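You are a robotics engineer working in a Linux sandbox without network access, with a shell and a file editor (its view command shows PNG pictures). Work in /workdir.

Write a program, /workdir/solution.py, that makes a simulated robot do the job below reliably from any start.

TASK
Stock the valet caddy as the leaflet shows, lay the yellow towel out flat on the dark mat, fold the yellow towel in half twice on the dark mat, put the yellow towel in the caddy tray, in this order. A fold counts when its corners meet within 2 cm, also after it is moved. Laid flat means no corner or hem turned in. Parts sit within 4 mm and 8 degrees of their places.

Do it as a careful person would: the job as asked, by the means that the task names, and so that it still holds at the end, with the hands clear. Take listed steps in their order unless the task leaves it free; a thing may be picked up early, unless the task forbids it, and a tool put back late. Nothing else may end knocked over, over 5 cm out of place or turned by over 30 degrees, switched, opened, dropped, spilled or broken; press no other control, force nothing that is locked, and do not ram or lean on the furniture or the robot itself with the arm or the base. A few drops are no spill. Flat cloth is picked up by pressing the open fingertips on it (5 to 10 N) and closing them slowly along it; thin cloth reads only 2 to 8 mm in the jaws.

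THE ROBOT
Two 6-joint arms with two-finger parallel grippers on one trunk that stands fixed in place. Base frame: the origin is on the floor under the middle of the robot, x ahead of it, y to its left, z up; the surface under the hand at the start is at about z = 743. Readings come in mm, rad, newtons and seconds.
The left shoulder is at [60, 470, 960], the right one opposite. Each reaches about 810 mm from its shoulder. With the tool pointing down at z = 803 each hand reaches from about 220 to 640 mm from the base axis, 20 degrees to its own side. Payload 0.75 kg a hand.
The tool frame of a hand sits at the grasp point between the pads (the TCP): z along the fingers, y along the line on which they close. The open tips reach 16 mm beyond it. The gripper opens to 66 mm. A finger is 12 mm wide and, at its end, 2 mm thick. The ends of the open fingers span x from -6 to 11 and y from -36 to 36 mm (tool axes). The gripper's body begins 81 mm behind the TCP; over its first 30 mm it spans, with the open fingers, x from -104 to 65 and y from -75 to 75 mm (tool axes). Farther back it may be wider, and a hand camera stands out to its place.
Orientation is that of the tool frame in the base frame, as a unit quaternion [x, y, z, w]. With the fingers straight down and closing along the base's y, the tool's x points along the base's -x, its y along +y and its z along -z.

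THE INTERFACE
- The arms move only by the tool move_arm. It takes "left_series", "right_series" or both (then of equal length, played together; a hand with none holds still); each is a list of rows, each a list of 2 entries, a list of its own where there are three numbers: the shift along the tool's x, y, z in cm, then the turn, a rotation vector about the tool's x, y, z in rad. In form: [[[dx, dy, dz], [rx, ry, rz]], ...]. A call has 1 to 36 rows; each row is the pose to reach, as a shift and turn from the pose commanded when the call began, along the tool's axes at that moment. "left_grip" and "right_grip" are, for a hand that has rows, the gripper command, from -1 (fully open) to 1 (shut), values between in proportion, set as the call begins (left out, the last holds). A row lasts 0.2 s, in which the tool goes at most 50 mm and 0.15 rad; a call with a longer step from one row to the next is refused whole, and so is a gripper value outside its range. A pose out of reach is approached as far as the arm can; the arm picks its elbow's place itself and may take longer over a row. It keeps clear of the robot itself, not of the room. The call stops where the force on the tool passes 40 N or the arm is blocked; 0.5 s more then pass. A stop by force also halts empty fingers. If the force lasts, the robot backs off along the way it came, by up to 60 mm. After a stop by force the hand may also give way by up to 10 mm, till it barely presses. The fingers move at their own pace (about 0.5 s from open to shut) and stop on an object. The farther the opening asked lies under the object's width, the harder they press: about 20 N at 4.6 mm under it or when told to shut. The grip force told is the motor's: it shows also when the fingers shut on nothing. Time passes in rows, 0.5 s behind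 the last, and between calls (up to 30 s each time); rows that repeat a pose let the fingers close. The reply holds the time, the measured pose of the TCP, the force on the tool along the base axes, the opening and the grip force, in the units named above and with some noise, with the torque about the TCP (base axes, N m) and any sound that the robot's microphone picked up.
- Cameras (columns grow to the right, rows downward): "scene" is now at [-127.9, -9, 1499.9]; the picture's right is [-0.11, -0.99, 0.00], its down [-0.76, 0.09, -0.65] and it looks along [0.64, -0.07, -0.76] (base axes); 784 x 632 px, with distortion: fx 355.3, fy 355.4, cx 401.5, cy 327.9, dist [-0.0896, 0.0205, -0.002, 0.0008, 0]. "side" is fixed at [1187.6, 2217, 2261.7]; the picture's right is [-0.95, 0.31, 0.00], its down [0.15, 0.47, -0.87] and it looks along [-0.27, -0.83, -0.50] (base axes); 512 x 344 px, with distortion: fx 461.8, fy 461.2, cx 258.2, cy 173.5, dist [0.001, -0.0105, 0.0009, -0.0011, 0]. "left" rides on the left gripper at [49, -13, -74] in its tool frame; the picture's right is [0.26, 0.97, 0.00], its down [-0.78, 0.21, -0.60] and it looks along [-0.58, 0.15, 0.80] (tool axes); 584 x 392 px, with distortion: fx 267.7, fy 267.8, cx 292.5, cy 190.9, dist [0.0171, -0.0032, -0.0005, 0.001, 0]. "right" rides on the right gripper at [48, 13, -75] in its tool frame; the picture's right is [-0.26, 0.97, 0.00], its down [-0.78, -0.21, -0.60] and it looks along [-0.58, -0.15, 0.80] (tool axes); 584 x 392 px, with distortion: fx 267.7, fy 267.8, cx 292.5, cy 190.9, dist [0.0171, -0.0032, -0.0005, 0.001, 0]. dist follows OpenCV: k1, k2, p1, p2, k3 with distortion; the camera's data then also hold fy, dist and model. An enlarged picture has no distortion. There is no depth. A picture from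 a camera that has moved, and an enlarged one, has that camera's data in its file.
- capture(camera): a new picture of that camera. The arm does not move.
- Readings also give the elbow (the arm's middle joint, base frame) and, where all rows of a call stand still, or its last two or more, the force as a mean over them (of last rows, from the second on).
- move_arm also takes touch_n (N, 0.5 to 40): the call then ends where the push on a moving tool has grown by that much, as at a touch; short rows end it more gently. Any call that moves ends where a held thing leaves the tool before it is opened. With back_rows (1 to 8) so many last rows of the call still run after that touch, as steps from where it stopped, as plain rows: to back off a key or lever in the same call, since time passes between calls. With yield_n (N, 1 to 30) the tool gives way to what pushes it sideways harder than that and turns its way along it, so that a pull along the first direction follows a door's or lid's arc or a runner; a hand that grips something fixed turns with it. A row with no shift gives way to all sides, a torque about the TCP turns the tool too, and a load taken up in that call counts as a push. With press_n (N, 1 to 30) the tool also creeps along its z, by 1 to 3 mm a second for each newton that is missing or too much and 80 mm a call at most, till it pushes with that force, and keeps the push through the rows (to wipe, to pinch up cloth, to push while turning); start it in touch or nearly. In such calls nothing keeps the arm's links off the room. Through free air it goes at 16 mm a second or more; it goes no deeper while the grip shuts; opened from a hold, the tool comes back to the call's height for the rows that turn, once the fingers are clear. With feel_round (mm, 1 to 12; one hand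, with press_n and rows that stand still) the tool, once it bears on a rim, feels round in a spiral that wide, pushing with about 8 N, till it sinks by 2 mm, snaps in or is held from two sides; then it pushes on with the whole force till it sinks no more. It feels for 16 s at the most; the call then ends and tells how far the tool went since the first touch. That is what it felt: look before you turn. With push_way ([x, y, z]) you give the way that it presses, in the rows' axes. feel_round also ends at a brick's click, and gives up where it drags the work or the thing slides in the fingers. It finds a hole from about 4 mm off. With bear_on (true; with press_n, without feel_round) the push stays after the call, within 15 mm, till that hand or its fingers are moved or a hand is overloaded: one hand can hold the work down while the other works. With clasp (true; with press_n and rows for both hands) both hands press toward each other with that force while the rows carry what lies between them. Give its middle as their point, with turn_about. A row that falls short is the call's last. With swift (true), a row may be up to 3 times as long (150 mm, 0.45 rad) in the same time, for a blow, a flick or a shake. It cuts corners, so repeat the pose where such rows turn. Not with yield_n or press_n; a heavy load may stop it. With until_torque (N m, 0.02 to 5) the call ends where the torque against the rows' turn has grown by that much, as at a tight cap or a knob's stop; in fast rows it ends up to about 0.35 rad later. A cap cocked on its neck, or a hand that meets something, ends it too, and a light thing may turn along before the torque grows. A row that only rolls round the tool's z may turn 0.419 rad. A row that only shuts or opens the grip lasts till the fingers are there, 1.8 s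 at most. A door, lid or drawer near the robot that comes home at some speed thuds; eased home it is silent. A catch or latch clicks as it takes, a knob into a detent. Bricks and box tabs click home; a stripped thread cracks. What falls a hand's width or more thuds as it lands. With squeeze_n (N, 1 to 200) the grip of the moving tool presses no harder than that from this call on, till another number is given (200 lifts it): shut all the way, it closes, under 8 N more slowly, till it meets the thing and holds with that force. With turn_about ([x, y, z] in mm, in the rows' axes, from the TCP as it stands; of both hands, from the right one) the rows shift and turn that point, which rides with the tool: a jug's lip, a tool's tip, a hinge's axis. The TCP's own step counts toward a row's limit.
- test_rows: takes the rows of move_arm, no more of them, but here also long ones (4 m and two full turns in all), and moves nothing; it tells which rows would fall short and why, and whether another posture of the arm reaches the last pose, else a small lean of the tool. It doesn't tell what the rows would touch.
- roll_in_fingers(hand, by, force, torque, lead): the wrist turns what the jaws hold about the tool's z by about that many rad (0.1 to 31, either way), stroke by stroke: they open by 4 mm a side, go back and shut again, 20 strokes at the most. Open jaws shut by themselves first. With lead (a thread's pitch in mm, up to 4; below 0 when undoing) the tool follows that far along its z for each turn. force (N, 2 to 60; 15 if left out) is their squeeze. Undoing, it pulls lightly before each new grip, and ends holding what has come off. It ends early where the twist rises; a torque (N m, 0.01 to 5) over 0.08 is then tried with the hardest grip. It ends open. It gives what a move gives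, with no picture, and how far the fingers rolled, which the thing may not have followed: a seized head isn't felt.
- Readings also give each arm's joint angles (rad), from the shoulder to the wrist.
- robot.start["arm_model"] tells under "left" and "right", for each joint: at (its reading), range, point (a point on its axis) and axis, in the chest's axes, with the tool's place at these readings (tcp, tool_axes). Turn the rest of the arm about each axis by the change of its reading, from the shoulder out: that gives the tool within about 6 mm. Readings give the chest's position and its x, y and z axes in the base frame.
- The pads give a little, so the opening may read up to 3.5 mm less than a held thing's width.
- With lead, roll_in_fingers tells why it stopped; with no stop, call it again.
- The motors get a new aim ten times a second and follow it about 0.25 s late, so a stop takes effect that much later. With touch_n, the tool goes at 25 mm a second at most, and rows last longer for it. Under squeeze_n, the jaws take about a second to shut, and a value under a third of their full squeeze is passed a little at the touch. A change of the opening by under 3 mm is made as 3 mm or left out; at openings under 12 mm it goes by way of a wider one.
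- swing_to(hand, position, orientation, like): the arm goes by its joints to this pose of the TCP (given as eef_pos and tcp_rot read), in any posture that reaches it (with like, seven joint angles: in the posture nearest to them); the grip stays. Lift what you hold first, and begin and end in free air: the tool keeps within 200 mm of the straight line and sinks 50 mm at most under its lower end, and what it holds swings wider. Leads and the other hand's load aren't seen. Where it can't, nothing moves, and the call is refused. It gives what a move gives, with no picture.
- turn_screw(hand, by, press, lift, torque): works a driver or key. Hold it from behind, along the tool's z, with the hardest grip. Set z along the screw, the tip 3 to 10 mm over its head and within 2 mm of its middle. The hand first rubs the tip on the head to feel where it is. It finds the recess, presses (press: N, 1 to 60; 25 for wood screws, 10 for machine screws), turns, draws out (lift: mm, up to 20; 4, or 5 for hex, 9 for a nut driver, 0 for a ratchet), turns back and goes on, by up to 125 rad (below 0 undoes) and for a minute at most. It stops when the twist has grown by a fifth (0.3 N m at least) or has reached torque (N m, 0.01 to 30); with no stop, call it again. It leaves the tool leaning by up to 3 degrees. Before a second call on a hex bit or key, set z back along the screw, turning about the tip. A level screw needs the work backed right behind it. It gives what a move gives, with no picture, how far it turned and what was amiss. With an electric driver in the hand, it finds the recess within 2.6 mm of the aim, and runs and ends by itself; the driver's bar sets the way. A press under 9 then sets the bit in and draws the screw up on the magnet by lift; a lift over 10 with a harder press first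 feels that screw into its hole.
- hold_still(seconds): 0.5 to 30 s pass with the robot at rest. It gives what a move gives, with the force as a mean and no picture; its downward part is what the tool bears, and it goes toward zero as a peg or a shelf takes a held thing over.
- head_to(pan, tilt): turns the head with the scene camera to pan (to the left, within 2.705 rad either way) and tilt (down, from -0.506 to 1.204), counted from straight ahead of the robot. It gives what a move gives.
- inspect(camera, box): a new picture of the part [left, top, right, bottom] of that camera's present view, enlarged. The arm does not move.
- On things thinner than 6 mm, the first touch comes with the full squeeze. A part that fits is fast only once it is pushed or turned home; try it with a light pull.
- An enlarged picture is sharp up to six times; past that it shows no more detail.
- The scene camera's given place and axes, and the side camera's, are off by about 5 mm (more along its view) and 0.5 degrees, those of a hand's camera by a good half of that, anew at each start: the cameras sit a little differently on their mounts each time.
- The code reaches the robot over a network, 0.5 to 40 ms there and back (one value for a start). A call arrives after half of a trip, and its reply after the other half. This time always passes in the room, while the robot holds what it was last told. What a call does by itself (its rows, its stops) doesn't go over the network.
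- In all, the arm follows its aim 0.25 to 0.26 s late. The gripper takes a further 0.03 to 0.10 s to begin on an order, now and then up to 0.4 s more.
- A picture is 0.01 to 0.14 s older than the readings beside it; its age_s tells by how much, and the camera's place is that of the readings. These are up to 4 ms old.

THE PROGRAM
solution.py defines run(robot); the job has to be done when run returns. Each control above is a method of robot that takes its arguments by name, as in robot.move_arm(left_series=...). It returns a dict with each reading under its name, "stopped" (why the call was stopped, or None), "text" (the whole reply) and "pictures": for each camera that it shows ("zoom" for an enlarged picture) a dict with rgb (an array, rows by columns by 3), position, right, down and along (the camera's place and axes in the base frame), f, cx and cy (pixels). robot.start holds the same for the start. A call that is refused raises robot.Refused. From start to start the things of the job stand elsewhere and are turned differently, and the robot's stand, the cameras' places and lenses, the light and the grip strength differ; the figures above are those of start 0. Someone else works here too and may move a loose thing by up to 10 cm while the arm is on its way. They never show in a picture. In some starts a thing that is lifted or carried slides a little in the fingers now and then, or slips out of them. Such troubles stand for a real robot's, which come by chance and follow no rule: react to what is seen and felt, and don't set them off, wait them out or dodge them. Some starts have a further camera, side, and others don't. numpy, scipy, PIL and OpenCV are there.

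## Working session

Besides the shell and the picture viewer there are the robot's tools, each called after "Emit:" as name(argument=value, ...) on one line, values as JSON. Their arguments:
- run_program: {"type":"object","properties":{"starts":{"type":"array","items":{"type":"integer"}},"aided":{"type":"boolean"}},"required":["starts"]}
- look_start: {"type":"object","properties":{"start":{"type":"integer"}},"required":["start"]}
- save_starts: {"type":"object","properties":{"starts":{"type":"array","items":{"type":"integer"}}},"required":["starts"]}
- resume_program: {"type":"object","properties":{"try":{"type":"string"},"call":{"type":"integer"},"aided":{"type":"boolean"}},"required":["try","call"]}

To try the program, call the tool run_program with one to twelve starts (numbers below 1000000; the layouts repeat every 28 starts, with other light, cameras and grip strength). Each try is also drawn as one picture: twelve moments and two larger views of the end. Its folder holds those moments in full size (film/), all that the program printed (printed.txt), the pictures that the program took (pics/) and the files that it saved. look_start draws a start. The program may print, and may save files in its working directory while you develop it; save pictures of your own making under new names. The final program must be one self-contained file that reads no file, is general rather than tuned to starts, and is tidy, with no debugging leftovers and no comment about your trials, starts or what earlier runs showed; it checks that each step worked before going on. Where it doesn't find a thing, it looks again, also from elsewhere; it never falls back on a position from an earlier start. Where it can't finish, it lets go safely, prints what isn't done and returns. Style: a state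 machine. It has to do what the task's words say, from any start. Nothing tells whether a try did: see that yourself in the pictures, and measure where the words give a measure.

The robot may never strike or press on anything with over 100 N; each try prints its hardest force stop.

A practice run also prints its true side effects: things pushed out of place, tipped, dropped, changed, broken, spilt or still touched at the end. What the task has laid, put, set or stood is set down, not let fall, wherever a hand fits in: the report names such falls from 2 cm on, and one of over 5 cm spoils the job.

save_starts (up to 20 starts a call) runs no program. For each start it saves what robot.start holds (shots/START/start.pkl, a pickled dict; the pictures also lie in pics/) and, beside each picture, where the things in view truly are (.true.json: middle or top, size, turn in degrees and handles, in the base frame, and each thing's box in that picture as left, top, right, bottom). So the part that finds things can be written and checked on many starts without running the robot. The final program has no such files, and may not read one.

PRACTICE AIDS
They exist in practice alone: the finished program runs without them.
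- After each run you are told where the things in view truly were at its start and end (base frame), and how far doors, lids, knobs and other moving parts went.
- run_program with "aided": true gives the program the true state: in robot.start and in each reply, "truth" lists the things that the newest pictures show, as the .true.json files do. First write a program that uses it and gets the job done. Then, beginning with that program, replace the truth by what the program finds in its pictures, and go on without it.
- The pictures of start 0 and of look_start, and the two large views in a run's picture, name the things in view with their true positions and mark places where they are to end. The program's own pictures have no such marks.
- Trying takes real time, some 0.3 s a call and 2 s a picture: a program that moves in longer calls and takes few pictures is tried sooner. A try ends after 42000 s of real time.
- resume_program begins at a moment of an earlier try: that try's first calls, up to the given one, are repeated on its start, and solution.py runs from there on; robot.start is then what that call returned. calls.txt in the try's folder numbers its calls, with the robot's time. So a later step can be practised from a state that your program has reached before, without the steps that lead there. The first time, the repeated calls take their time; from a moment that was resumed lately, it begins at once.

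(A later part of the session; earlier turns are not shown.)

```bash
cd /workdir && cat src/60_towel* src/70_cloth*
```

```text
# ---------------------------------------------------------------- seeing the towel

SIDE = 314.0
FRINGE = 3.0        # the towel's outline shows this far beyond its hems
CLOTH_Z = MAT_Z + 1.5


@dataclass
class Corner:
    """A point of the towel's outline, the ways of its two edges, how far these run straight,
    and how little it looks like a single square corner lying flat."""
    point: np.ndarray
    ways: np.ndarray
    runs: np.ndarray
    flaw: float

    @property
    def inward(self):
        return unit(self.ways.sum(0))


def fit_line(points):
    """A point on the line through some points, and its way from the first to the last."""
    middle = points.mean(0)
    way = np.linalg.svd(points - middle, full_matrices=False)[2][0]
    return middle, way * np.sign(way @ (points[-1] - points[0]))


def crossing(first, second):
    (a, u), (b, v) = first, second
    return a + u * ((b - a) @ across(v)) / (u @ across(v) + 1e-9)


class Outline:
    """The towel from above, pieced together from views, on a grid of 1 mm around a point."""

    def __init__(self, views, around, reach=420):
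        self.views = views
        self.low = np.round(around[:2]) - reach
        grid = at(plan_grid(self.low, self.low + 2 * reach, 1.0), CLOTH_Z)
        total, weights = np.zeros(grid.shape[:2] + (2,)), np.zeros(grid.shape[:2])
        for view in views:
            rays = grid - view.origin
            steep = -unit(rays)[..., 2]
            weight = view.sees(grid) * (steep > 0.6) * (400 * steep / length(rays)) ** 6
            layers = np.dstack([likeness(view.rgb, "yellow"), view.rgb[..., 0] / towel_red(view)])
            total += weight[..., None] * view.sample(layers, grid)
            weights += weight
        yellow, self.shade = np.moveaxis(total / (weights[..., None] + 1e-9), -1, 0)
        self.seen = weights > 0
        labels, count = ndimage.label(grown(shrunk(blurred(yellow, 1.0) > 0.5, 2), 4))
        sizes = np.bincount(labels.ravel(), minlength=2)[1:]
        self.mask = ndimage.binary_fill_holes((labels == sizes.argmax() + 1) & (blurred(yellow, 1.0) > 0.5))
        self.area = float(self.mask.sum())
        self.border = np.zeros((0, 2))
        if self.area > 4000:
            contours = cv2.findContours(self.mask.astype(np.uint8), cv2.RETR_EXTERNAL, cv2.CHAIN_APPROX_NONE)[0]
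            points = ndimage.gaussian_filter1d(max(contours, key=len)[:, 0, ::-1].astype(float), 1.5, axis=0, mode="wrap")
            run = np.r_[0, np.cumsum(length(np.diff(points, axis=0)))]
            self.border = self.low + np.stack([np.interp(np.arange(run[-1]), run, c) for c in points.T], -1)

    def value(self, image, points):
        return pick(image, (np.asarray(points)[..., :2] - self.low)[..., ::-1])

    @property
    def middle(self):
        return self.low + np.argwhere(self.mask).mean(0)

    def box(self):
        """The least rectangle around the outline: its frame, turned least, and its size."""
        middle, size, degrees = cv2.minAreaRect(self.border.astype(np.float32))
        quarters = round(degrees / 90)
        return Frame(np.array(middle), math.radians(degrees - 90 * quarters)), np.roll(size, quarters)

    def quad(self):
        """Where the lines of its four edges meet: far left, near left, near right, far right."""
        frame, size = self.box()
        local, lines = frame.local(self.border) / (size / 2), []
        for axis, sign in ((0, 1), (1, 1), (0, -1), (1, -1)):
            edge = (sign * local[:, axis] > 0.6) & (np.abs(local[:, 1 - axis]) < 0.6)
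            if edge.sum() < 20:
                raise Trouble("the towel has no four edges")
            lines.append(fit_line(self.border[edge][np.argsort(local[edge, 1 - axis])]))
        return np.array([crossing(lines[i], lines[(i + 1) % 4]) for i in range(4)])

    def sides(self):
        """The lengths of its left, near, right and far edge."""
        corners = self.quad()
        return length(np.roll(corners, -1, 0) - corners)

    def raggedness(self):
        """How far the outline and the lines of its four edges part at the most."""
        corners = self.quad()
        gaps = length(np.linspace(corners, np.roll(corners, 1, 0), 100).reshape(-1, 1, 2) - self.border)
        return float(max(gaps.min(0).max(), gaps.min(1).max()))

    def measures(self, sides, under, over, ragged):
        """Whether it is four-sided, with its sides so little under and over some lengths."""
        try:
            excess = self.sides() - sides
        except Trouble:
            return False
        trace('measures', self.quad().mean(0), self.box()[0].yaw, excess, 'rag', self.raggedness(), 'area', self.area / SIDE ** 2)  # dev
        return excess.min() > -under and excess.max() < over and self.raggedness() < ragged

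    def cut_off(self):
        """The points of the border beyond which nothing was seen."""
        return self.border[self.value(grown(~self.seen, 6), self.border) > 0.5]

    def corner_near(self, guess, ways):
        """The corner near a guess from which two edges run along these ways; None if it is not seen."""
        ways = np.array(ways)
        local = (self.border[self.value(grown(~self.seen, 4), self.border) < 0.5] - guess) @ ways.T
        local = local[length(local) < 100]
        if len(local) < 30:
            return None
        offsets = local - local[local.sum(1).argmin()]
        edges = [(along > 8) & (along < 45) & (out < along) for out, along in (offsets.T, offsets.T[::-1])]
        if min(edge.sum() for edge in edges) < 6:
            return None
        return guess + [np.median(local[edge, axis]) for axis, edge in enumerate(edges)] @ ways

    def corners(self):
        """The outline's points, the most like a flat corner first."""
        border = self.border
        before, after = (unit(np.roll(border, k, 0) - border) for k in (22, -22))
        sharp = (before * after).sum(1) - 2 * (self.value(self.mask, border + 8 * unit(before + after)) < 0.5)
        peaks = np.nonzero((sharp == ndimage.maximum_filter1d(sharp, 41, mode="wrap")) & (sharp > -0.7))[0]
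        creases = length(np.dstack(np.gradient(blurred(self.shade, 1.5)))) * shrunk(self.mask, 6)
        found = []
        for peak in peaks:
            arms = [border[(peak + sign * np.arange(5, int(SIDE) + 20)) % len(border)] for sign in (1, -1)]
            lines = [fit_line(arm[:35]) for arm in arms]
            ways = np.array([way for _, way in lines])
            point = crossing(*lines)
            blunt = length(point - border[peak])
            if blunt > 25:
                point = border[peak]
            sector = point + np.linspace(0, 45, 23)[:, None, None] * unit(np.linspace(*ways, 15))
            crease = np.percentile(self.value(creases, sector), 95)
            unseen = self.value(grown(~self.seen, 6), sector).max()
            parts = [abs(ways[0] @ ways[1]) / 0.25, max(blunt - 2.5, 0) / 3, crease / 0.012, 9 * unseen]
            found.append(Corner(point, ways, np.array([straight_run(point, arm) for arm in arms]), float(length(parts))))
            found[-1].parts = parts  # dev
        return sorted(found, key=lambda corner: corner.flaw)


def straight_run(start, points):
    """How far a row of points keeps to a straight line from its start."""
    for count in range(len(points), 10, -5):
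        offsets = points[:count] - start
        if np.abs(offsets @ across(unit(offsets[-1]))).max() < 2 + 0.03 * count:
            return float(length(offsets[-1]))
    return 0.0


def towel_red(view):
    """The red of the towel where it is well lit."""
    reds = view.rgb[..., 0][likeness(view.rgb, "yellow") > 0.5]
    return float(np.percentile(reds, 70)) if len(reds) > 50 else 200.0


def glance(rig, arm, target):
    """The towel's outline near a point, as one hand sees it from two sides."""
    views = []
    places = arm.viewpoints(at(target, CLOTH_Z), 330, HOVER_Z + 20)
    for place in [place for place in places if hands_apart(place, rig.other(arm).place) > 40][:2]:
        rig.travel(arm, place, height=HOVER_Z + 40, opening=FULL_OPENING, pause=2)
        views.append(rig.look(arm))
    keep('scan', views, around=target)  # dev
    outline = Outline(views, target)
    if len(outline.border) == 0:
        raise Trouble("the towel is not where it was laid")
    return outline


def scan(rig, arms, around, distance=430.0):
    """Looks down on the towel near a point till its whole outline has been seen."""
    views, target, used = [], np.array(around[:2], float), Counter()
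    for _ in range(6):
        arm = min(arms, key=lambda arm: length(target - arm.shoulder[:2]))
        places = arm.viewpoints(at(target, CLOTH_Z), distance, HOVER_Z + 40)
        if not places:
            break
        if rig.other(arm) in arms:
            rig.rest(rig.other(arm))
        key = tuple(np.round(target / 80))
        rig.travel(arm, places[used[key] % len(places)], height=HOVER_Z + 40, opening=FULL_OPENING, pause=2)
        used[key] += 1
        views.append(rig.look(arm))
        outline = Outline(views, around)
        gaps = outline.cut_off()
        if len(gaps) == 0:
            keep('scan', views, around=around)  # dev
            return outline
        farthest = gaps[length(gaps - outline.middle).argmax()]
        target = gaps[length(gaps - farthest) < 120].mean(0)
    keep('scan', views, around=around)  # dev
    raise Trouble("the towel is not to be seen whole")


# ---------------------------------------------------------------- handling the towel

PINCH_OPENING = 44.0
FLAP = 16.0             # the cloth that a pinch leaves beyond its outer fingertip
HEM_GRASP = 27.0        # so much of a hem stands up between the fingers that have scooped it
HEM_INSET = 28.0        # and so far from its corner
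LAYER = 2.0             # the cloth's thickness
PRESS = 6.0             # newtons
STILL = np.zeros(2)
AHEAD, LEFTWARD = np.eye(2)


def pinch_place(arm, middle, way, level, yaw, tilt=0.0, stroke=STILL):
    """The place, with a yaw near the one given, at which the fingertips close along about a way
    on a point, and from which they can make a stroke; the hand leans along its heading by the
    tilt, or more. None if out of reach."""
    tip = at(middle, level)
    azimuth = arm.azimuth(tip)
    yaws = azimuth + wrap(bearing(way) + np.array([0.5, -0.5]) * math.pi - azimuth)
    for square in sorted(yaws, key=lambda other: abs(other - yaw)):
        outward = np.sign(math.cos(square - azimuth))
        for askew, lean in itertools.product((0.0, 0.15, -0.15, 0.3, -0.3), np.arange(tilt, 0.76, 0.05)):
            place = Place(tip, square + askew, outward * lean * heading(square + askew)).with_tip(tip)
            if arm.reaches(place, place.shifted(at(stroke, 0.0)), place.shifted(at(6 * heading(azimuth), 25.0))):
                return place
    return None


def beside_corner(point, inward, along_hem):
    """The middle of a pinch near a corner, which has both fingertips on the cloth."""
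    return point + (FLAP + PINCH_OPENING / 2) * inward + HEM_INSET * along_hem


def land(rig, arm):
    """Presses the fingertips down until they sink no more."""
    for _ in range(4):
        before = arm.place.tip[2]
        rig.press({arm: STILL}, PRESS, rows=6)
        trace('  pressed', arm.place.tip, arm.force)  # dev
        if arm.force[2] > 5 and (arm.place.tip[2] > before - 0.7 or arm.place.tip[2] < CLOTH_Z + 1):
            return


def press_down(rig, arm, place, opening):
    """Brings the fingertips down on a place until they press there."""
    if place is None:
        raise Trouble(f"the {arm.name} hand does not reach the towel")
    rig.travel(arm, arm.within_reach(place.shifted(55 * UP)), height=HOVER_Z, opening=opening, pause=1)
    rig.go({arm: place.shifted(32 * UP)}, speed=60, pause=2)
    for height in (20, 10, 3):
        if arm.place.tip[2] > place.tip[2] + height + 3:
            rig.move({arm: arm.place.with_tip(place.tip + height * UP)}, speed=40, pause=2)
        trace('  down', arm.place.tip - place.tip, (arm.place.lean - place.lean) * 1000)  # dev
    land(rig, arm)


def close_on(rig, arm, sweep=STILL):
    """Closes the pressing fingertips along the cloth and eases off; returns where they closed."""
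    rig.press({arm: sweep}, PRESS, rows=7, opening=0.0, squeeze_n=16)
    trace('  pinched', arm.place.tip, arm.width)  # dev
    rig.go({arm: arm.place.shifted(10 * UP)}, speed=50)
    jaws(rig, arm)  # dev
    if arm.width < 0.7:
        raise Trouble("the fingers did not catch the towel")


def pinch(rig, arm, place, opening=PINCH_OPENING):
    press_down(rig, arm, place, opening)
    close_on(rig, arm)


def scoop(rig, arm, place, inward):
    """Holds the cloth down with one fingertip while the other sweeps its edge up against it;
    returns the point that was held down."""
    press_down(rig, arm, place, PINCH_OPENING)
    closing = across(heading(place.yaw))
    sweep = arm.width / 2 * closing * np.sign(closing @ inward)
    held = arm.place.tip[:2] + sweep
    close_on(rig, arm, sweep)
    return held


def lift_off(rig, arms):
    rig.go({arm: arm.within_reach(arm.place.shifted(50 * UP)) for arm in arms}, speed=70)


def smooth(rig, arm, corner, outward, level):
    """Strokes a corner flat: one fingertip holds the cloth down while the other slides out over it."""
    stroke = FULL_OPENING / 2 * outward
    place = pinch_place(arm, corner - FULL_OPENING * outward, outward, level, arm.azimuth(corner), stroke=stroke)
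    if place is None:
        raise Trouble(f"the {arm.name} hand does not reach the towel's corner")
    press_down(rig, arm, replace(place, lean=place.lean + 0.05 * outward).with_tip(place.tip), 0.0)
    for opening in np.linspace(0, FULL_OPENING, 6)[1:]:
        rig.press({arm: stroke / 5}, PRESS, rows=3, opening=opening)
        trace('  smooth', arm.place.tip - at(corner, 0.0), arm.width, arm.force)  # dev
    lift_off(rig, [arm])


def lead(rig, tracks, yaws=None, leans=None, speed=130.0, pause=1):
    """Takes the fingertips that hold the towel through points, turning the hands evenly to
    their last yaws and leans, and leaning them further only where their reach asks it."""
    tracks = {arm: np.vstack([arm.place.tip, points]) for arm, points in tracks.items()}
    legs = np.max([length(np.diff(points, axis=0)) for points in tracks.values()], 0) + 1e-3
    marks = np.r_[0, np.cumsum(legs)]
    stops = np.concatenate([np.linspace(a, b, math.ceil((b - a) / (0.2 * speed)) + 1)[1:]
                            for a, b in zip(marks, marks[1:])])
    paths = {}
    for arm, points in tracks.items():
        start = arm.place
        end = replace(start, yaw=(yaws or {}).get(arm, start.yaw), lean=(leans or {}).get(arm, STILL))
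        paths[arm] = []
        for stop in stops:
            tip = np.array([np.interp(stop, marks, column) for column in points.T])
            paths[arm].append(arm.within_reach(start.toward(end, stop / marks[-1]).with_tip(tip)).with_tip(tip))
    rig.go(paths, speed=1.5 * speed, pause=pause)
    if any(arm.width < 0.5 for arm in tracks):
        raise Trouble("the towel slipped out of the fingers")


def unpinch(rig, outwards):
    """Lands the pinches, which hang low over the bench, backward so that their flaps trail
    outward; then opens the pressing fingers, which draws the pinched loops flat again."""
    paths = {}
    for arm, way in outwards.items():
        here = arm.place
        spot = here.tip[:2] - FLAP * way
        place = pinch_place(arm, spot, across(heading(here.yaw)), CLOTH_Z + 6, here.yaw)
        paths[arm] = place if place and abs(place.yaw - here.yaw) < 1 else here.with_tip(at(spot, CLOTH_Z + 6))
    rig.go(paths, speed=50, pause=1)
    for arm in outwards:
        land(rig, arm)
    rig.press({arm: PINCH_OPENING * way for arm, way in outwards.items()}, PRESS, rows=9, opening=PINCH_OPENING + 10)
    lift_off(rig, outwards)


def brush_off(rig, outwards):
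    """Lets go of hems just above what they are to lie on and strokes each over along its way."""
    def onward(arm, shift):
        for share in (1.0, 0.8, 0.6, 0.4):
            tip = arm.place.tip + at(share * shift, 0.0)
            with suppress(Trouble):
                return arm.within_reach(arm.place.with_tip(tip)).with_tip(tip)
        return arm.place

    rig.stay(list(outwards), 3, opening=14.0)
    rig.move({arm: onward(arm, 35 * way) for arm, way in outwards.items()}, speed=45, pause=1)
    trace('  brush to', *[arm.place.tip for arm in outwards])  # dev
    lift_off(rig, outwards)


def let_lie(rig, outwards):
    """Opens the hands and draws each up and outward off the towel."""
    rig.stay(list(outwards), 3, opening=30.0)
    rig.go({arm: arm.within_reach(arm.place.shifted(at(20 * way, 45.0))) for arm, way in outwards.items()}, speed=60)


def span(rig):
    return float(length(rig.left.place.tip - rig.right.place.tip))


def between_hands(rig):
    return (rig.left.place.tip[:2] + rig.right.place.tip[:2]) / 2


def abreast(rig, middles, width, way=LEFTWARD):
    """Tracks for both hands, a width apart about the middles, the left one along the way."""
    return {arm: np.asarray(middles) + arm.side * width / 2 * at(way, 0.0) for arm in rig.arms}


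def stretch(rig, most):
    """Draws the right hand away from the left till the towel between them is just taut."""
    left, right = rig.arms
    way, pulls = unit(right.place.tip - left.place.tip), []
    while span(rig) < most:
        rig.go({right: right.within_reach(right.place.shifted(8 * way))}, speed=40, pause=1)
        pulls.append((left.force - right.force) @ way / 2)
        trace('  stretch', span(rig), pulls[-1])  # dev
        if pulls[-1] > min(pulls) + 3.0:
            break
    return span(rig) - 6


def laying(end, way, drop, slide, last_height):
    """The track along a way on which cloth that hangs by the drop below the fingertips is drawn
    out flat, while its low edge trails by the slide."""
    curve = [(0.0, 0.0, 1.0), (0.0, 0.35, 1.0), (0.2, 0.7, 0.85), (0.5, 0.85, 0.68), (0.8, 0.9, 0.41),
             (0.94, 0.95, 0.21), (1.0, 1.0, 0.0)]
    track = np.array([at(end - ((1 - a) * drop + (1 - b) * slide) * way, MAT_Z + max(c * drop, last_height))
                      for a, b, c in curve])
    track[0, 2] += 35
    return track
```

```bash
cd /workdir && cat src/90_towel_job*
```

```text
EASY_REACH = np.array([400.0, 0.0])         # both hands reach all of a towel that lies here
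STRIP_FAR_X = 450.0                         # the far edge of the towel folded once


class Job(Stocking):
    """The further states, which spread, fold and stow the towel."""

    def __init__(self, robot):
        super().__init__(robot)
        self.towel = None       # its outline as last seen
        self.left_at = None     # where it was last put down
        self.pinches = {}       # for each hand, the place at which to take a corner
        self.turns = {}         # for each hand that holds a corner, the yaw at which to lay it
        self.smoothed = False

    @property
    def own_arm(self):
        """The arm on whose side the mat lies."""
        return self.rig.left if self.mat.origin[1] > 15 else self.rig.right

    @property
    def towel_spot(self):
        """The middle of the towel as it is to lie: on the mat, with a side hem that both hands reach."""
        play = MAT_HALF - SIDE / 2 - 16
        return np.clip([450.0, 65.0 * self.own_arm.side], self.mat.origin - play, self.mat.origin + play)

    def on_mat(self, outline):
        return bool(np.all(np.abs(self.mat.local(outline.border)) < MAT_HALF + FRINGE))

    def seek_towel(self):
        spots = [self.left_at] * (self.left_at is not None) + list(self.mat.world([[100, 370], [0, 0], [0, -400]]))
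        for spot in spots:
            self.towel = scan(self.rig, self.rig.arms, spot, 430 if self.towel else 330)
            if len(self.towel.border):
                self.left_at = self.towel.middle
                return self.towel
        raise Trouble("the towel is not to be seen")

    def find_towel(self):
        """Looks at the towel and decides what it needs next."""
        outline, whole = self.seek_towel(), SIDE + 2 * FRINGE
        towel('scan')  # dev
        if self.on_mat(outline) and abs(outline.box()[0].yaw) < 0.2 and outline.measures(whole, 35, 15, 45):
            if not self.smoothed and (VARIANT(self) % 2 or not outline.measures(whole, 14, 12, 11)):
                return State.SMOOTH
            if outline.measures(whole, 22, 15, 20) and length(outline.middle - self.towel_spot) < 30:
                return State.FOLD_ONCE
            if self.visits[State.SPREAD] >= 2: return State.FOLD_ONCE  # dev
        return State.TAKE_CORNERS if self.plan_pinches() else State.DRAW_OUT

    def corner_pinch(self, arm, corner, inward, along, turn, laid_yaw):
        """The place at which to pinch near a corner, so that the hand has about the laid yaw
        once it has made a turn."""
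        middle = beside_corner(corner, inward, along)
        return pinch_place(arm, middle, inward, self.level_at(middle) + 1.5, laid_yaw - turn)

    def plan_pinches(self):
        """Looks for the two corners of a hem that faces the robot."""
        corners = [corner for corner in self.towel.corners() if corner.flaw < 3.5]
        for pair in itertools.permutations(corners, 2):
            hem = pair[0].point - pair[1].point
            if not (SIDE - 40 < length(hem) < SIDE + 20 and unit(hem)[1] > 0.7):
                continue
            self.pinches = {}
            for arm, corner in zip(self.rig.arms, pair):
                along, inward = sorted(corner.ways, key=lambda way: arm.side * way @ hem)
                turn = -bearing(inward)
                place = self.corner_pinch(arm, corner.point, inward, along, turn, -arm.side * math.pi / 2)
                if place and abs(turn) < 1.0:
                    self.pinches[arm], self.turns[arm] = place, place.yaw + turn
            if len(self.pinches) == 2:
                return True
        return False

    def take_corners(self):
        for arm in self.rig.arms:
            self.rig.rest(arm)
        for arm in self.rig.arms:
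            pinch(self.rig, arm, self.pinches[arm])
        return State.SPREAD

    def draw_out(self):
        """Hangs the towel from its best corner and draws it out along the bench."""
        rig, (left, right) = self.rig, self.rig.arms
        for corner in self.towel.corners():
            along, inward = sorted(corner.ways, key=lambda way: way @ across(corner.inward))
            turn = wrap(-math.pi / 4 - bearing(inward))
            place = self.corner_pinch(left, corner.point, inward, along, turn, -0.7 * math.pi)
            if place:
                break
        else:
            return self.fetch()
        trace('corner', corner.point, corner.flaw, corner.parts, corner.runs, place.yaw, turn)  # dev
        rig.rest(right)
        pinch(rig, left, place)
        drop = math.sqrt(2) * SIDE - 40
        start = np.array([max(self.mat.origin[0] - 120, 325), max(self.mat.origin[1] - 170, -160)])
        yaw = min(place.yaw + turn + 2 * math.pi * np.arange(-1, 2), key=lambda yaw: abs(yaw + 0.7))
        lead(rig, {left: [at(place.tip[:2] + 50 * corner.inward, MAT_Z + drop + 25)]}, speed=160)
        lead(rig, {left: [at(start, MAT_Z + drop + 25)]}, {left: yaw}, pause=4)
        lead(rig, {left: [[start[0], y, MAT_Z + z] for y, z in ((start[1] + 100, drop - 40), (290, 50), (350, 25))]})
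        towel('kite')  # dev
        return State.DOUBLE

    def fetch(self):
        """Brings a towel that the left hand does not reach to the middle."""
        arm, middle = self.rig.right, self.towel.middle
        self.rig.rest(self.rig.left)
        way = across(heading(arm.azimuth(middle)))
        pinch(self.rig, arm, pinch_place(arm, middle, way, CLOTH_Z + 15, arm.azimuth(middle)))
        self.lay_down()
        return State.FIND_TOWEL

    def double(self):
        """Takes the towel's trailing corner with the other hand and lays the towel down
        doubled, so that a corner next to the first one stands out on top."""
        rig, (left, right) = self.rig, self.rig.arms
        held = left.place.tip[:2]
        outline = glance(rig, right, held - 1.15 * SIDE * LEFTWARD)
        tip = outline.border[length(outline.border - held).argmax()]
        near = outline.border[length(outline.border - tip) < 80]
        inward = unit(unit(near - tip).sum(0))
        middle = tip + 56 * inward - 13 * across(inward)
        trace('tip', tip, length(tip - held), inward, [(c.point, c.flaw, c.runs) for c in outline.corners()[:1]])  # dev
        pinch(rig, right, pinch_place(right, middle, inward, self.level_at(middle) + 1.5, 0.0))
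        drop, width = 0.72 * SIDE, span(rig) - 2
        end = np.array([DECK_X + drop + 125, max(self.mat.origin[1] + 55, -90)])
        track = laying(end, AHEAD, drop, 70.0, 24.0)
        lifted = at(between_hands(rig) - 50 * LEFTWARD, track[0, 2])
        lead(rig, abreast(rig, [lifted, track[0] + [45, 10, 0]], width), {right: 0.0})
        width = stretch(rig, 355.0)
        lead(rig, abreast(rig, track[:1], width), pause=3)
        towel('hang1')  # dev
        lead(rig, abreast(rig, track[1:], width), speed=110)
        unpinch(rig, {right: -LEFTWARD})
        towel('triangle')  # dev
        return State.TAKE_SECOND

    def take_second(self):
        """Takes the corner next to the one that the left hand holds."""
        rig, (left, right) = self.rig, self.rig.arms
        held = left.place.tip[:2]
        outline = glance(rig, right, held - [0.65 * SIDE, 0.65 * SIDE])
        corners = [corner for corner in outline.corners() if 0.72 < length(corner.point - held) / SIDE < 1.06]
        trace('second', [(c.point, c.flaw, c.runs, length(c.point - held)) for c in corners[:2]])  # dev
        if not corners:
            raise Trouble("no second corner of the towel stands out")
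        corner = corners[0]
        along, inward = sorted(corner.ways, key=lambda way: -way @ (held - corner.point))
        turn = -bearing(inward)
        place = self.corner_pinch(right, corner.point, inward, along, turn, math.pi / 2)
        pinch(rig, right, place)
        self.turns = {left: left.place.yaw + math.pi / 4, right: place.yaw + turn}
        return State.SPREAD

    def spread(self):
        """Lifts the towel by the corners of a hem and lays it out flat."""
        rig, middle = self.rig, self.towel_spot
        track = laying(middle - (SIDE / 2 - 54) * AHEAD, -AHEAD, SIDE - 60, 60.0, 22.0)
        track[:, 0] = track[:, 0].clip(None, min(self.mat.origin[0] + MAT_HALF[0] + 5, 645))
        top, width = track[0, 2], min(span(rig), SIDE - 2 * HEM_INSET - 20)
        way = unit((rig.left.place.tip - rig.right.place.tip)[:2])
        lead(rig, abreast(rig, [at(between_hands(rig) + 60 * AHEAD, top)], width, way))
        lead(rig, abreast(rig, [at(middle, top)], width), self.turns)
        width = stretch(rig, SIDE - HEM_INSET)
        lead(rig, abreast(rig, track[:1], width), pause=4)
        towel('hang2')  # dev
        lead(rig, abreast(rig, track[1:], width), speed=110)
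        towel('laid2'); trace('span', span(rig), width)  # dev
        unpinch(rig, {arm: -AHEAD + 0.33 * arm.side * LEFTWARD for arm in rig.arms})
        self.left_at, self.smoothed = middle, False
        return State.FIND_TOWEL

    def smooth_corners(self, numbers, layers):
        """Strokes some of the corners of the towel's outline flat."""
        corners = self.towel.quad()
        for corner in corners[numbers]:
            outward = unit(np.sign(corner - corners.mean(0)))
            arm = self.rig.left if outward[1] > 0 else self.rig.right
            self.rig.rest(self.rig.other(arm))
            closeup(self.rig, arm, at(corner - 25 * outward, CLOTH_Z), 'rough')  # dev
            smooth(self.rig, arm, corner, outward, MAT_Z + layers * LAYER)
            closeup(self.rig, arm, at(corner - 25 * outward, CLOTH_Z), 'smooth')  # dev

    def smooth(self):
        self.smoothed = True
        self.smooth_corners([1, 2], 1)
        return State.FIND_TOWEL

    def fold(self, holds, layers, hem_at):
        """Scoops a hem up near its corners, draws the towel back by it till the opposite hem
        lies at about a point, and lays the one on the other. Each hand's hold is the numbers
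        of its corner and of the one this is to meet, and the hand's yaw and tilt."""
        rig, corners = self.rig, self.towel.quad()
        way = unit(sum(corners[onto] - corners[own] for own, onto, _, _ in holds.values()))
        grasp, inset = (HEM_GRASP, HEM_INSET - 3) if VARIANT(self) // 2 % 2 else (19.0, 22.0)  # dev
        trace('VARIANT', VARIANT(self), 'grasp', grasp, 'brush', VARIANT(self) // 4 % 2)  # dev
        held, alongs, offsets = {}, {}, {}
        for arm in rig.arms:
            rig.rest(arm)
        for arm, (own, _, yaw, tilt) in holds.items():
            alongs[arm] = along = across(way) * np.sign((corners.mean(0) - corners[own]) @ across(way))
            corner = self.towel.corner_near(corners[own], [way, along])
            if corner is None:
                raise Trouble("a corner of the towel is not to be seen")
            middle = corner + (FRINGE + grasp - PINCH_OPENING / 2) * way + inset * along
            held[arm] = scoop(rig, arm, pinch_place(arm, middle, way, MAT_Z + layers * LAYER, yaw, tilt), way)
            offsets[arm] = (held[arm] - corner) @ along * along - (held[arm] - corner) @ way * way
            trace('  corner', corner, corners[own], 'held', held[arm])  # dev
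        leans = {arm: holds[arm][3] * heading(arm.place.yaw) for arm in holds}
        crease = (hem_at - np.mean(list(held.values()), 0)) @ way - SIDE / 2

        def tracks(*points):
            return {arm: [at(held[arm] + alongs[arm] + shift * way, MAT_Z + z) for shift, z in points] for arm in holds}

        towel('scooped')  # dev
        lead(rig, tracks((crease / 2 + 15, 100), (crease, 200), (crease + 10, 118)), leans=leans, speed=90, pause=3)
        towel('drawn')  # dev
        goals = self.meeting_points(way, alongs, offsets)
        scene(self.mat, 'p_drawn', 800., (200, 220, 70))  # dev
        height = MAT_Z + 6 + 2 * layers * LAYER
        lead(rig, {arm: [at(goal - 14 * way, height + 14), at(goal, height + 4)] for arm, goal in goals.items()},
             leans=leans, speed=70, pause=2)
        for _ in range(2):
            rig.go({arm: arm.place.with_tip(at(goal, height)) for arm, goal in goals.items()}, speed=30, pause=2)
            trace('  placed', *[arm.place.tip - at(goal, height) for arm, goal in goals.items()])  # dev
        towel('placed'); trace('tips', *[arm.place.tip for arm in holds], *[arm.place.lean for arm in holds])  # dev
        for arm in holds: jaws(rig, arm)  # dev
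        (brush_off if VARIANT(self) // 4 % 2 else let_lie)(rig, {arm: way for arm in holds})
        rig.go({arm: arm.within_reach(arm.place.at_height(HOVER_Z)) for arm in holds})
        rig.rest(self.own_arm)
        self.left_at = np.mean(list(goals.values()), 0) - 50 * way
        self.seek_towel()
        trace('FOLD rough', fold_dist(towel('rough')))  # dev

    def meeting_points(self, way, alongs, offsets):
        """Where the hands that hold a hem up have to bring it, as their cameras show the other hem."""
        shifts = {}
        for arm, along in alongs.items():
            tip = arm.place.tip[:2]
            guess = tip + (SIDE / 2 - 10) * way - offsets[arm] @ along * along
            view = self.rig.look(arm)
            keep('meet', view, guess=guess)  # dev
            corner = Outline([view], guess, 130).corner_near(guess, [-way, along])
            trace('  meet', arm.name, guess, corner)  # dev
            if corner is not None:
                shifts[arm] = corner + offsets[arm] - tip
        if not shifts:
            raise Trouble("the towel's other hem is not to be seen")
        mean = np.mean(list(shifts.values()), 0)
        return {arm: arm.place.tip[:2] + mean + (shifts.get(arm, mean) - mean) @ way * way for arm in alongs}

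    def fold_once(self):
        """Lays the near hem on the far one."""
        left, right = self.rig.arms
        far_x = max(STRIP_FAR_X, self.mat.origin[0] - MAT_HALF[0] + SIDE / 2 + 20)
        self.fold({left: (1, 0, -math.pi / 2, 0.0), right: (2, 3, math.pi / 2, 0.0)}, 1, np.array([far_x, self.left_at[1]]))
        sides = np.tile([SIDE / 2, SIDE], 2) + 2 * FRINGE
        if not self.towel.measures(sides, 30, 30, 40):
            raise Trouble("the first fold is not even")
        self.smooth_corners([0, 3], 2)
        self.seek_towel().measures(sides, 25, 25, 25)
        trace('FOLD1', fold_dist(towel('fold1')))  # dev
        return State.FOLD_AGAIN

    @property
    def stack(self):
        """The number of the folded towel's corner at which its own four corners lie."""
        return 0 if self.own_arm is self.rig.left else 3

    def fold_again(self):
        """Lays the end that both hands reach on the other one."""
        near, far = self.own_arm, self.rig.other(self.own_arm)
        beside = 1 if self.stack == 0 else 2
        end_y = -5.0 if near is self.rig.left else min(-52.0, self.mat.origin[1] + MAT_HALF[1] - SIDE / 2 - 16)
        self.fold({near: (3 - beside, beside, 0.0, 0.65), far: (3 - self.stack, self.stack, 0.0, 0.0)},
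                  2, np.array([self.left_at[0], end_y]))
        if not self.towel.measures(SIDE / 2 + 2 * FRINGE, 35, 35, 40):
            raise Trouble("the second fold is not even")
        self.smooth_corners([self.stack], 4)
        self.seek_towel().measures(SIDE / 2 + 2 * FRINGE, 35, 35, 35)
        trace('FOLD2', fold_dist(towel('fold2')))  # dev
        return State.STOW

    def stow(self):
        """Takes the folded towel by its four corners and lays it into the tray."""
        rig, arm = self.rig, self.rig.right
        rig.rest(rig.left)
        self.locate_caddy()
        corners = self.towel.quad()
        frame = self.towel.box()[0]
        signs = -np.sign(frame.local(corners[self.stack]))
        ways = np.array([heading(frame.yaw), across(heading(frame.yaw))]) * signs[:, None]
        corner, middle = self.towel.corner_near(corners[self.stack], ways), corners.mean(0)
        kind = [0, 1, 0, 2, 0][VARIANT(self) // 8 % 5]  # dev
        trace('VARIANT stow', kind)  # dev
        if kind == 0:
            inward = unit(ways.sum(0))
            held = corner + 23 * inward
            place = pinch_place(arm, held, across(inward), MAT_Z, arm.azimuth(held))
            drop, slide = math.sqrt(2) * SIDE / 2 - 23, 0.0
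        else:
            inward = ways[0]
            held = corner + 34 * inward + (42 if kind == 1 else 78) * ways[1]
            place = pinch_place(arm, held - PINCH_OPENING / 2 * inward, inward, MAT_Z + 4, math.pi / 2)
            drop, slide = SIDE / 2 - 30, 60.0
        if place is None:
            raise Trouble("the folded towel is out of reach")
        options = []
        for quarters in range(-6, 7):
            laid = Frame(self.caddy.world(TRAY_MIDDLE), self.caddy.yaw + quarters * math.pi / 2)
            end, turn = laid.world(Frame(middle, frame.yaw).local(held)), laid.yaw - frame.yaw
            way = -heading(bearing(inward) + turn)
            last = Place(at(end, TRAY_Z + TIP + 10), place.yaw + turn)
            to_block = way @ across(heading(self.caddy.yaw))
            if (-0.9 < to_block < 0.3 and arm.reaches(last, last.shifted(at(-drop * way, drop)))
                    and clearance(last, 30.0, self.standing()) > 0):
                options.append((abs(last.yaw - arm.azimuth(end)), last.yaw, way, end))
        if not options:
            raise Trouble("the tray is out of reach")
        _, yaw, way, end = min(options, key=lambda option: option[0])
        pinch(rig, arm, place, FULL_OPENING) if kind == 0 else scoop(rig, arm, place, inward)
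        trace('FOLD held', fold_dist(towel('held3')))  # dev
        track = laying(end, way, drop, slide, 8.0)
        if kind: track[:3, 2] += [30, 32, 20]  # dev
        high = HOLE_Z + BOTTLE.height + drop + 20
        lead(rig, {arm: [at(held + 25 * inward, MAT_Z + 0.5 * drop), at(held + 0.4 * drop * inward, MAT_Z + drop),
                         at(held + 0.4 * drop * inward, high)]}, speed=90)
        trace('FOLD hung', fold_dist(towel('hang3'))); snap('p_hang3', arm.place.tip - 100 * UP, (120, 150, 120))  # dev
        lead(rig, {arm: [at(track[0], high)]}, {arm: yaw}, speed=100)
        lead(rig, {arm: track[:1]}, pause=3)
        snap('p_over', at(self.caddy.world(TRAY_MIDDLE), 830.0), (120, 120, 100))  # dev
        lead(rig, {arm: track[1:]}, speed=70)
        trace('FOLD in', fold_dist(towel('in')))  # dev
        let_lie(rig, {arm: 0.3 * way})
        self.left_at = self.caddy.world(TRAY_MIDDLE)
        self.towel = scan(rig, [arm], self.left_at, 330)
        c = towel('tray'); trace('TRAY', self.caddy.local(c) - TRAY_MIDDLE, fold_dist(c)); self.towel.measures(SIDE / 2 + 2 * FRINGE, 35, 35, 35)  # dev
        rig.rest(arm)
        return State.DONE

    def lay_down(self):
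        """Puts down the towel, however it hangs from the hands, where both reach it."""
        rig = self.rig
        holders = [arm for arm in rig.arms if 0.5 < arm.width < 12 and not arm.load]
        if not holders:
            return
        for arm in rig.arms:
            if arm not in holders:
                rig.rest(arm)
        width = min(span(rig), SIDE - 2 * HEM_INSET) * (len(holders) - 1)
        track = np.array([at(EASY_REACH + [100, 0], TRAVEL_Z + 60), at(EASY_REACH - [90, 0], MAT_Z + 15)])
        self.left_at = EASY_REACH
        lead(rig, {arm: [at(arm.place.tip, track[0, 2]), *abreast(rig, track, width)[arm]] for arm in holders})
        let_lie(rig, {arm: -AHEAD for arm in holders})


def VARIANT(job): return int(abs(job.rig.left.offsets[0]) * 1e7) % 40  # dev


def run_job(job, state):
    job.visits = visits = Counter()
    while state is not State.DONE:
        try:
            trace('==', state.name)  # dev
            if job.caddy: save_job(job)  # dev
            visits[state] += 1  # dev
            if visits[State.FIND_TOWEL] > 6 or visits[State.FOLD_ONCE] > 1: return  # dev
            state = getattr(job, state.name.lower())()
        except Trouble as trouble:
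            trace('TROUBLE', trouble)  # dev
            print(state.name, str(trouble)[:60])
            job.failures[state] += 1
            if sum(job.failures.values()) > 8 or state.value >= State.FOLD_ONCE.value:
                return
            if state.value >= State.FIND_TOWEL.value:
                job.lay_down()
                state = State.FIND_TOWEL
                continue
            job.let_go()
            if state in (State.HAND_OVER, State.SEAT_PART, State.CHECK_STOCK):
                state = State.FIND_CADDY
```

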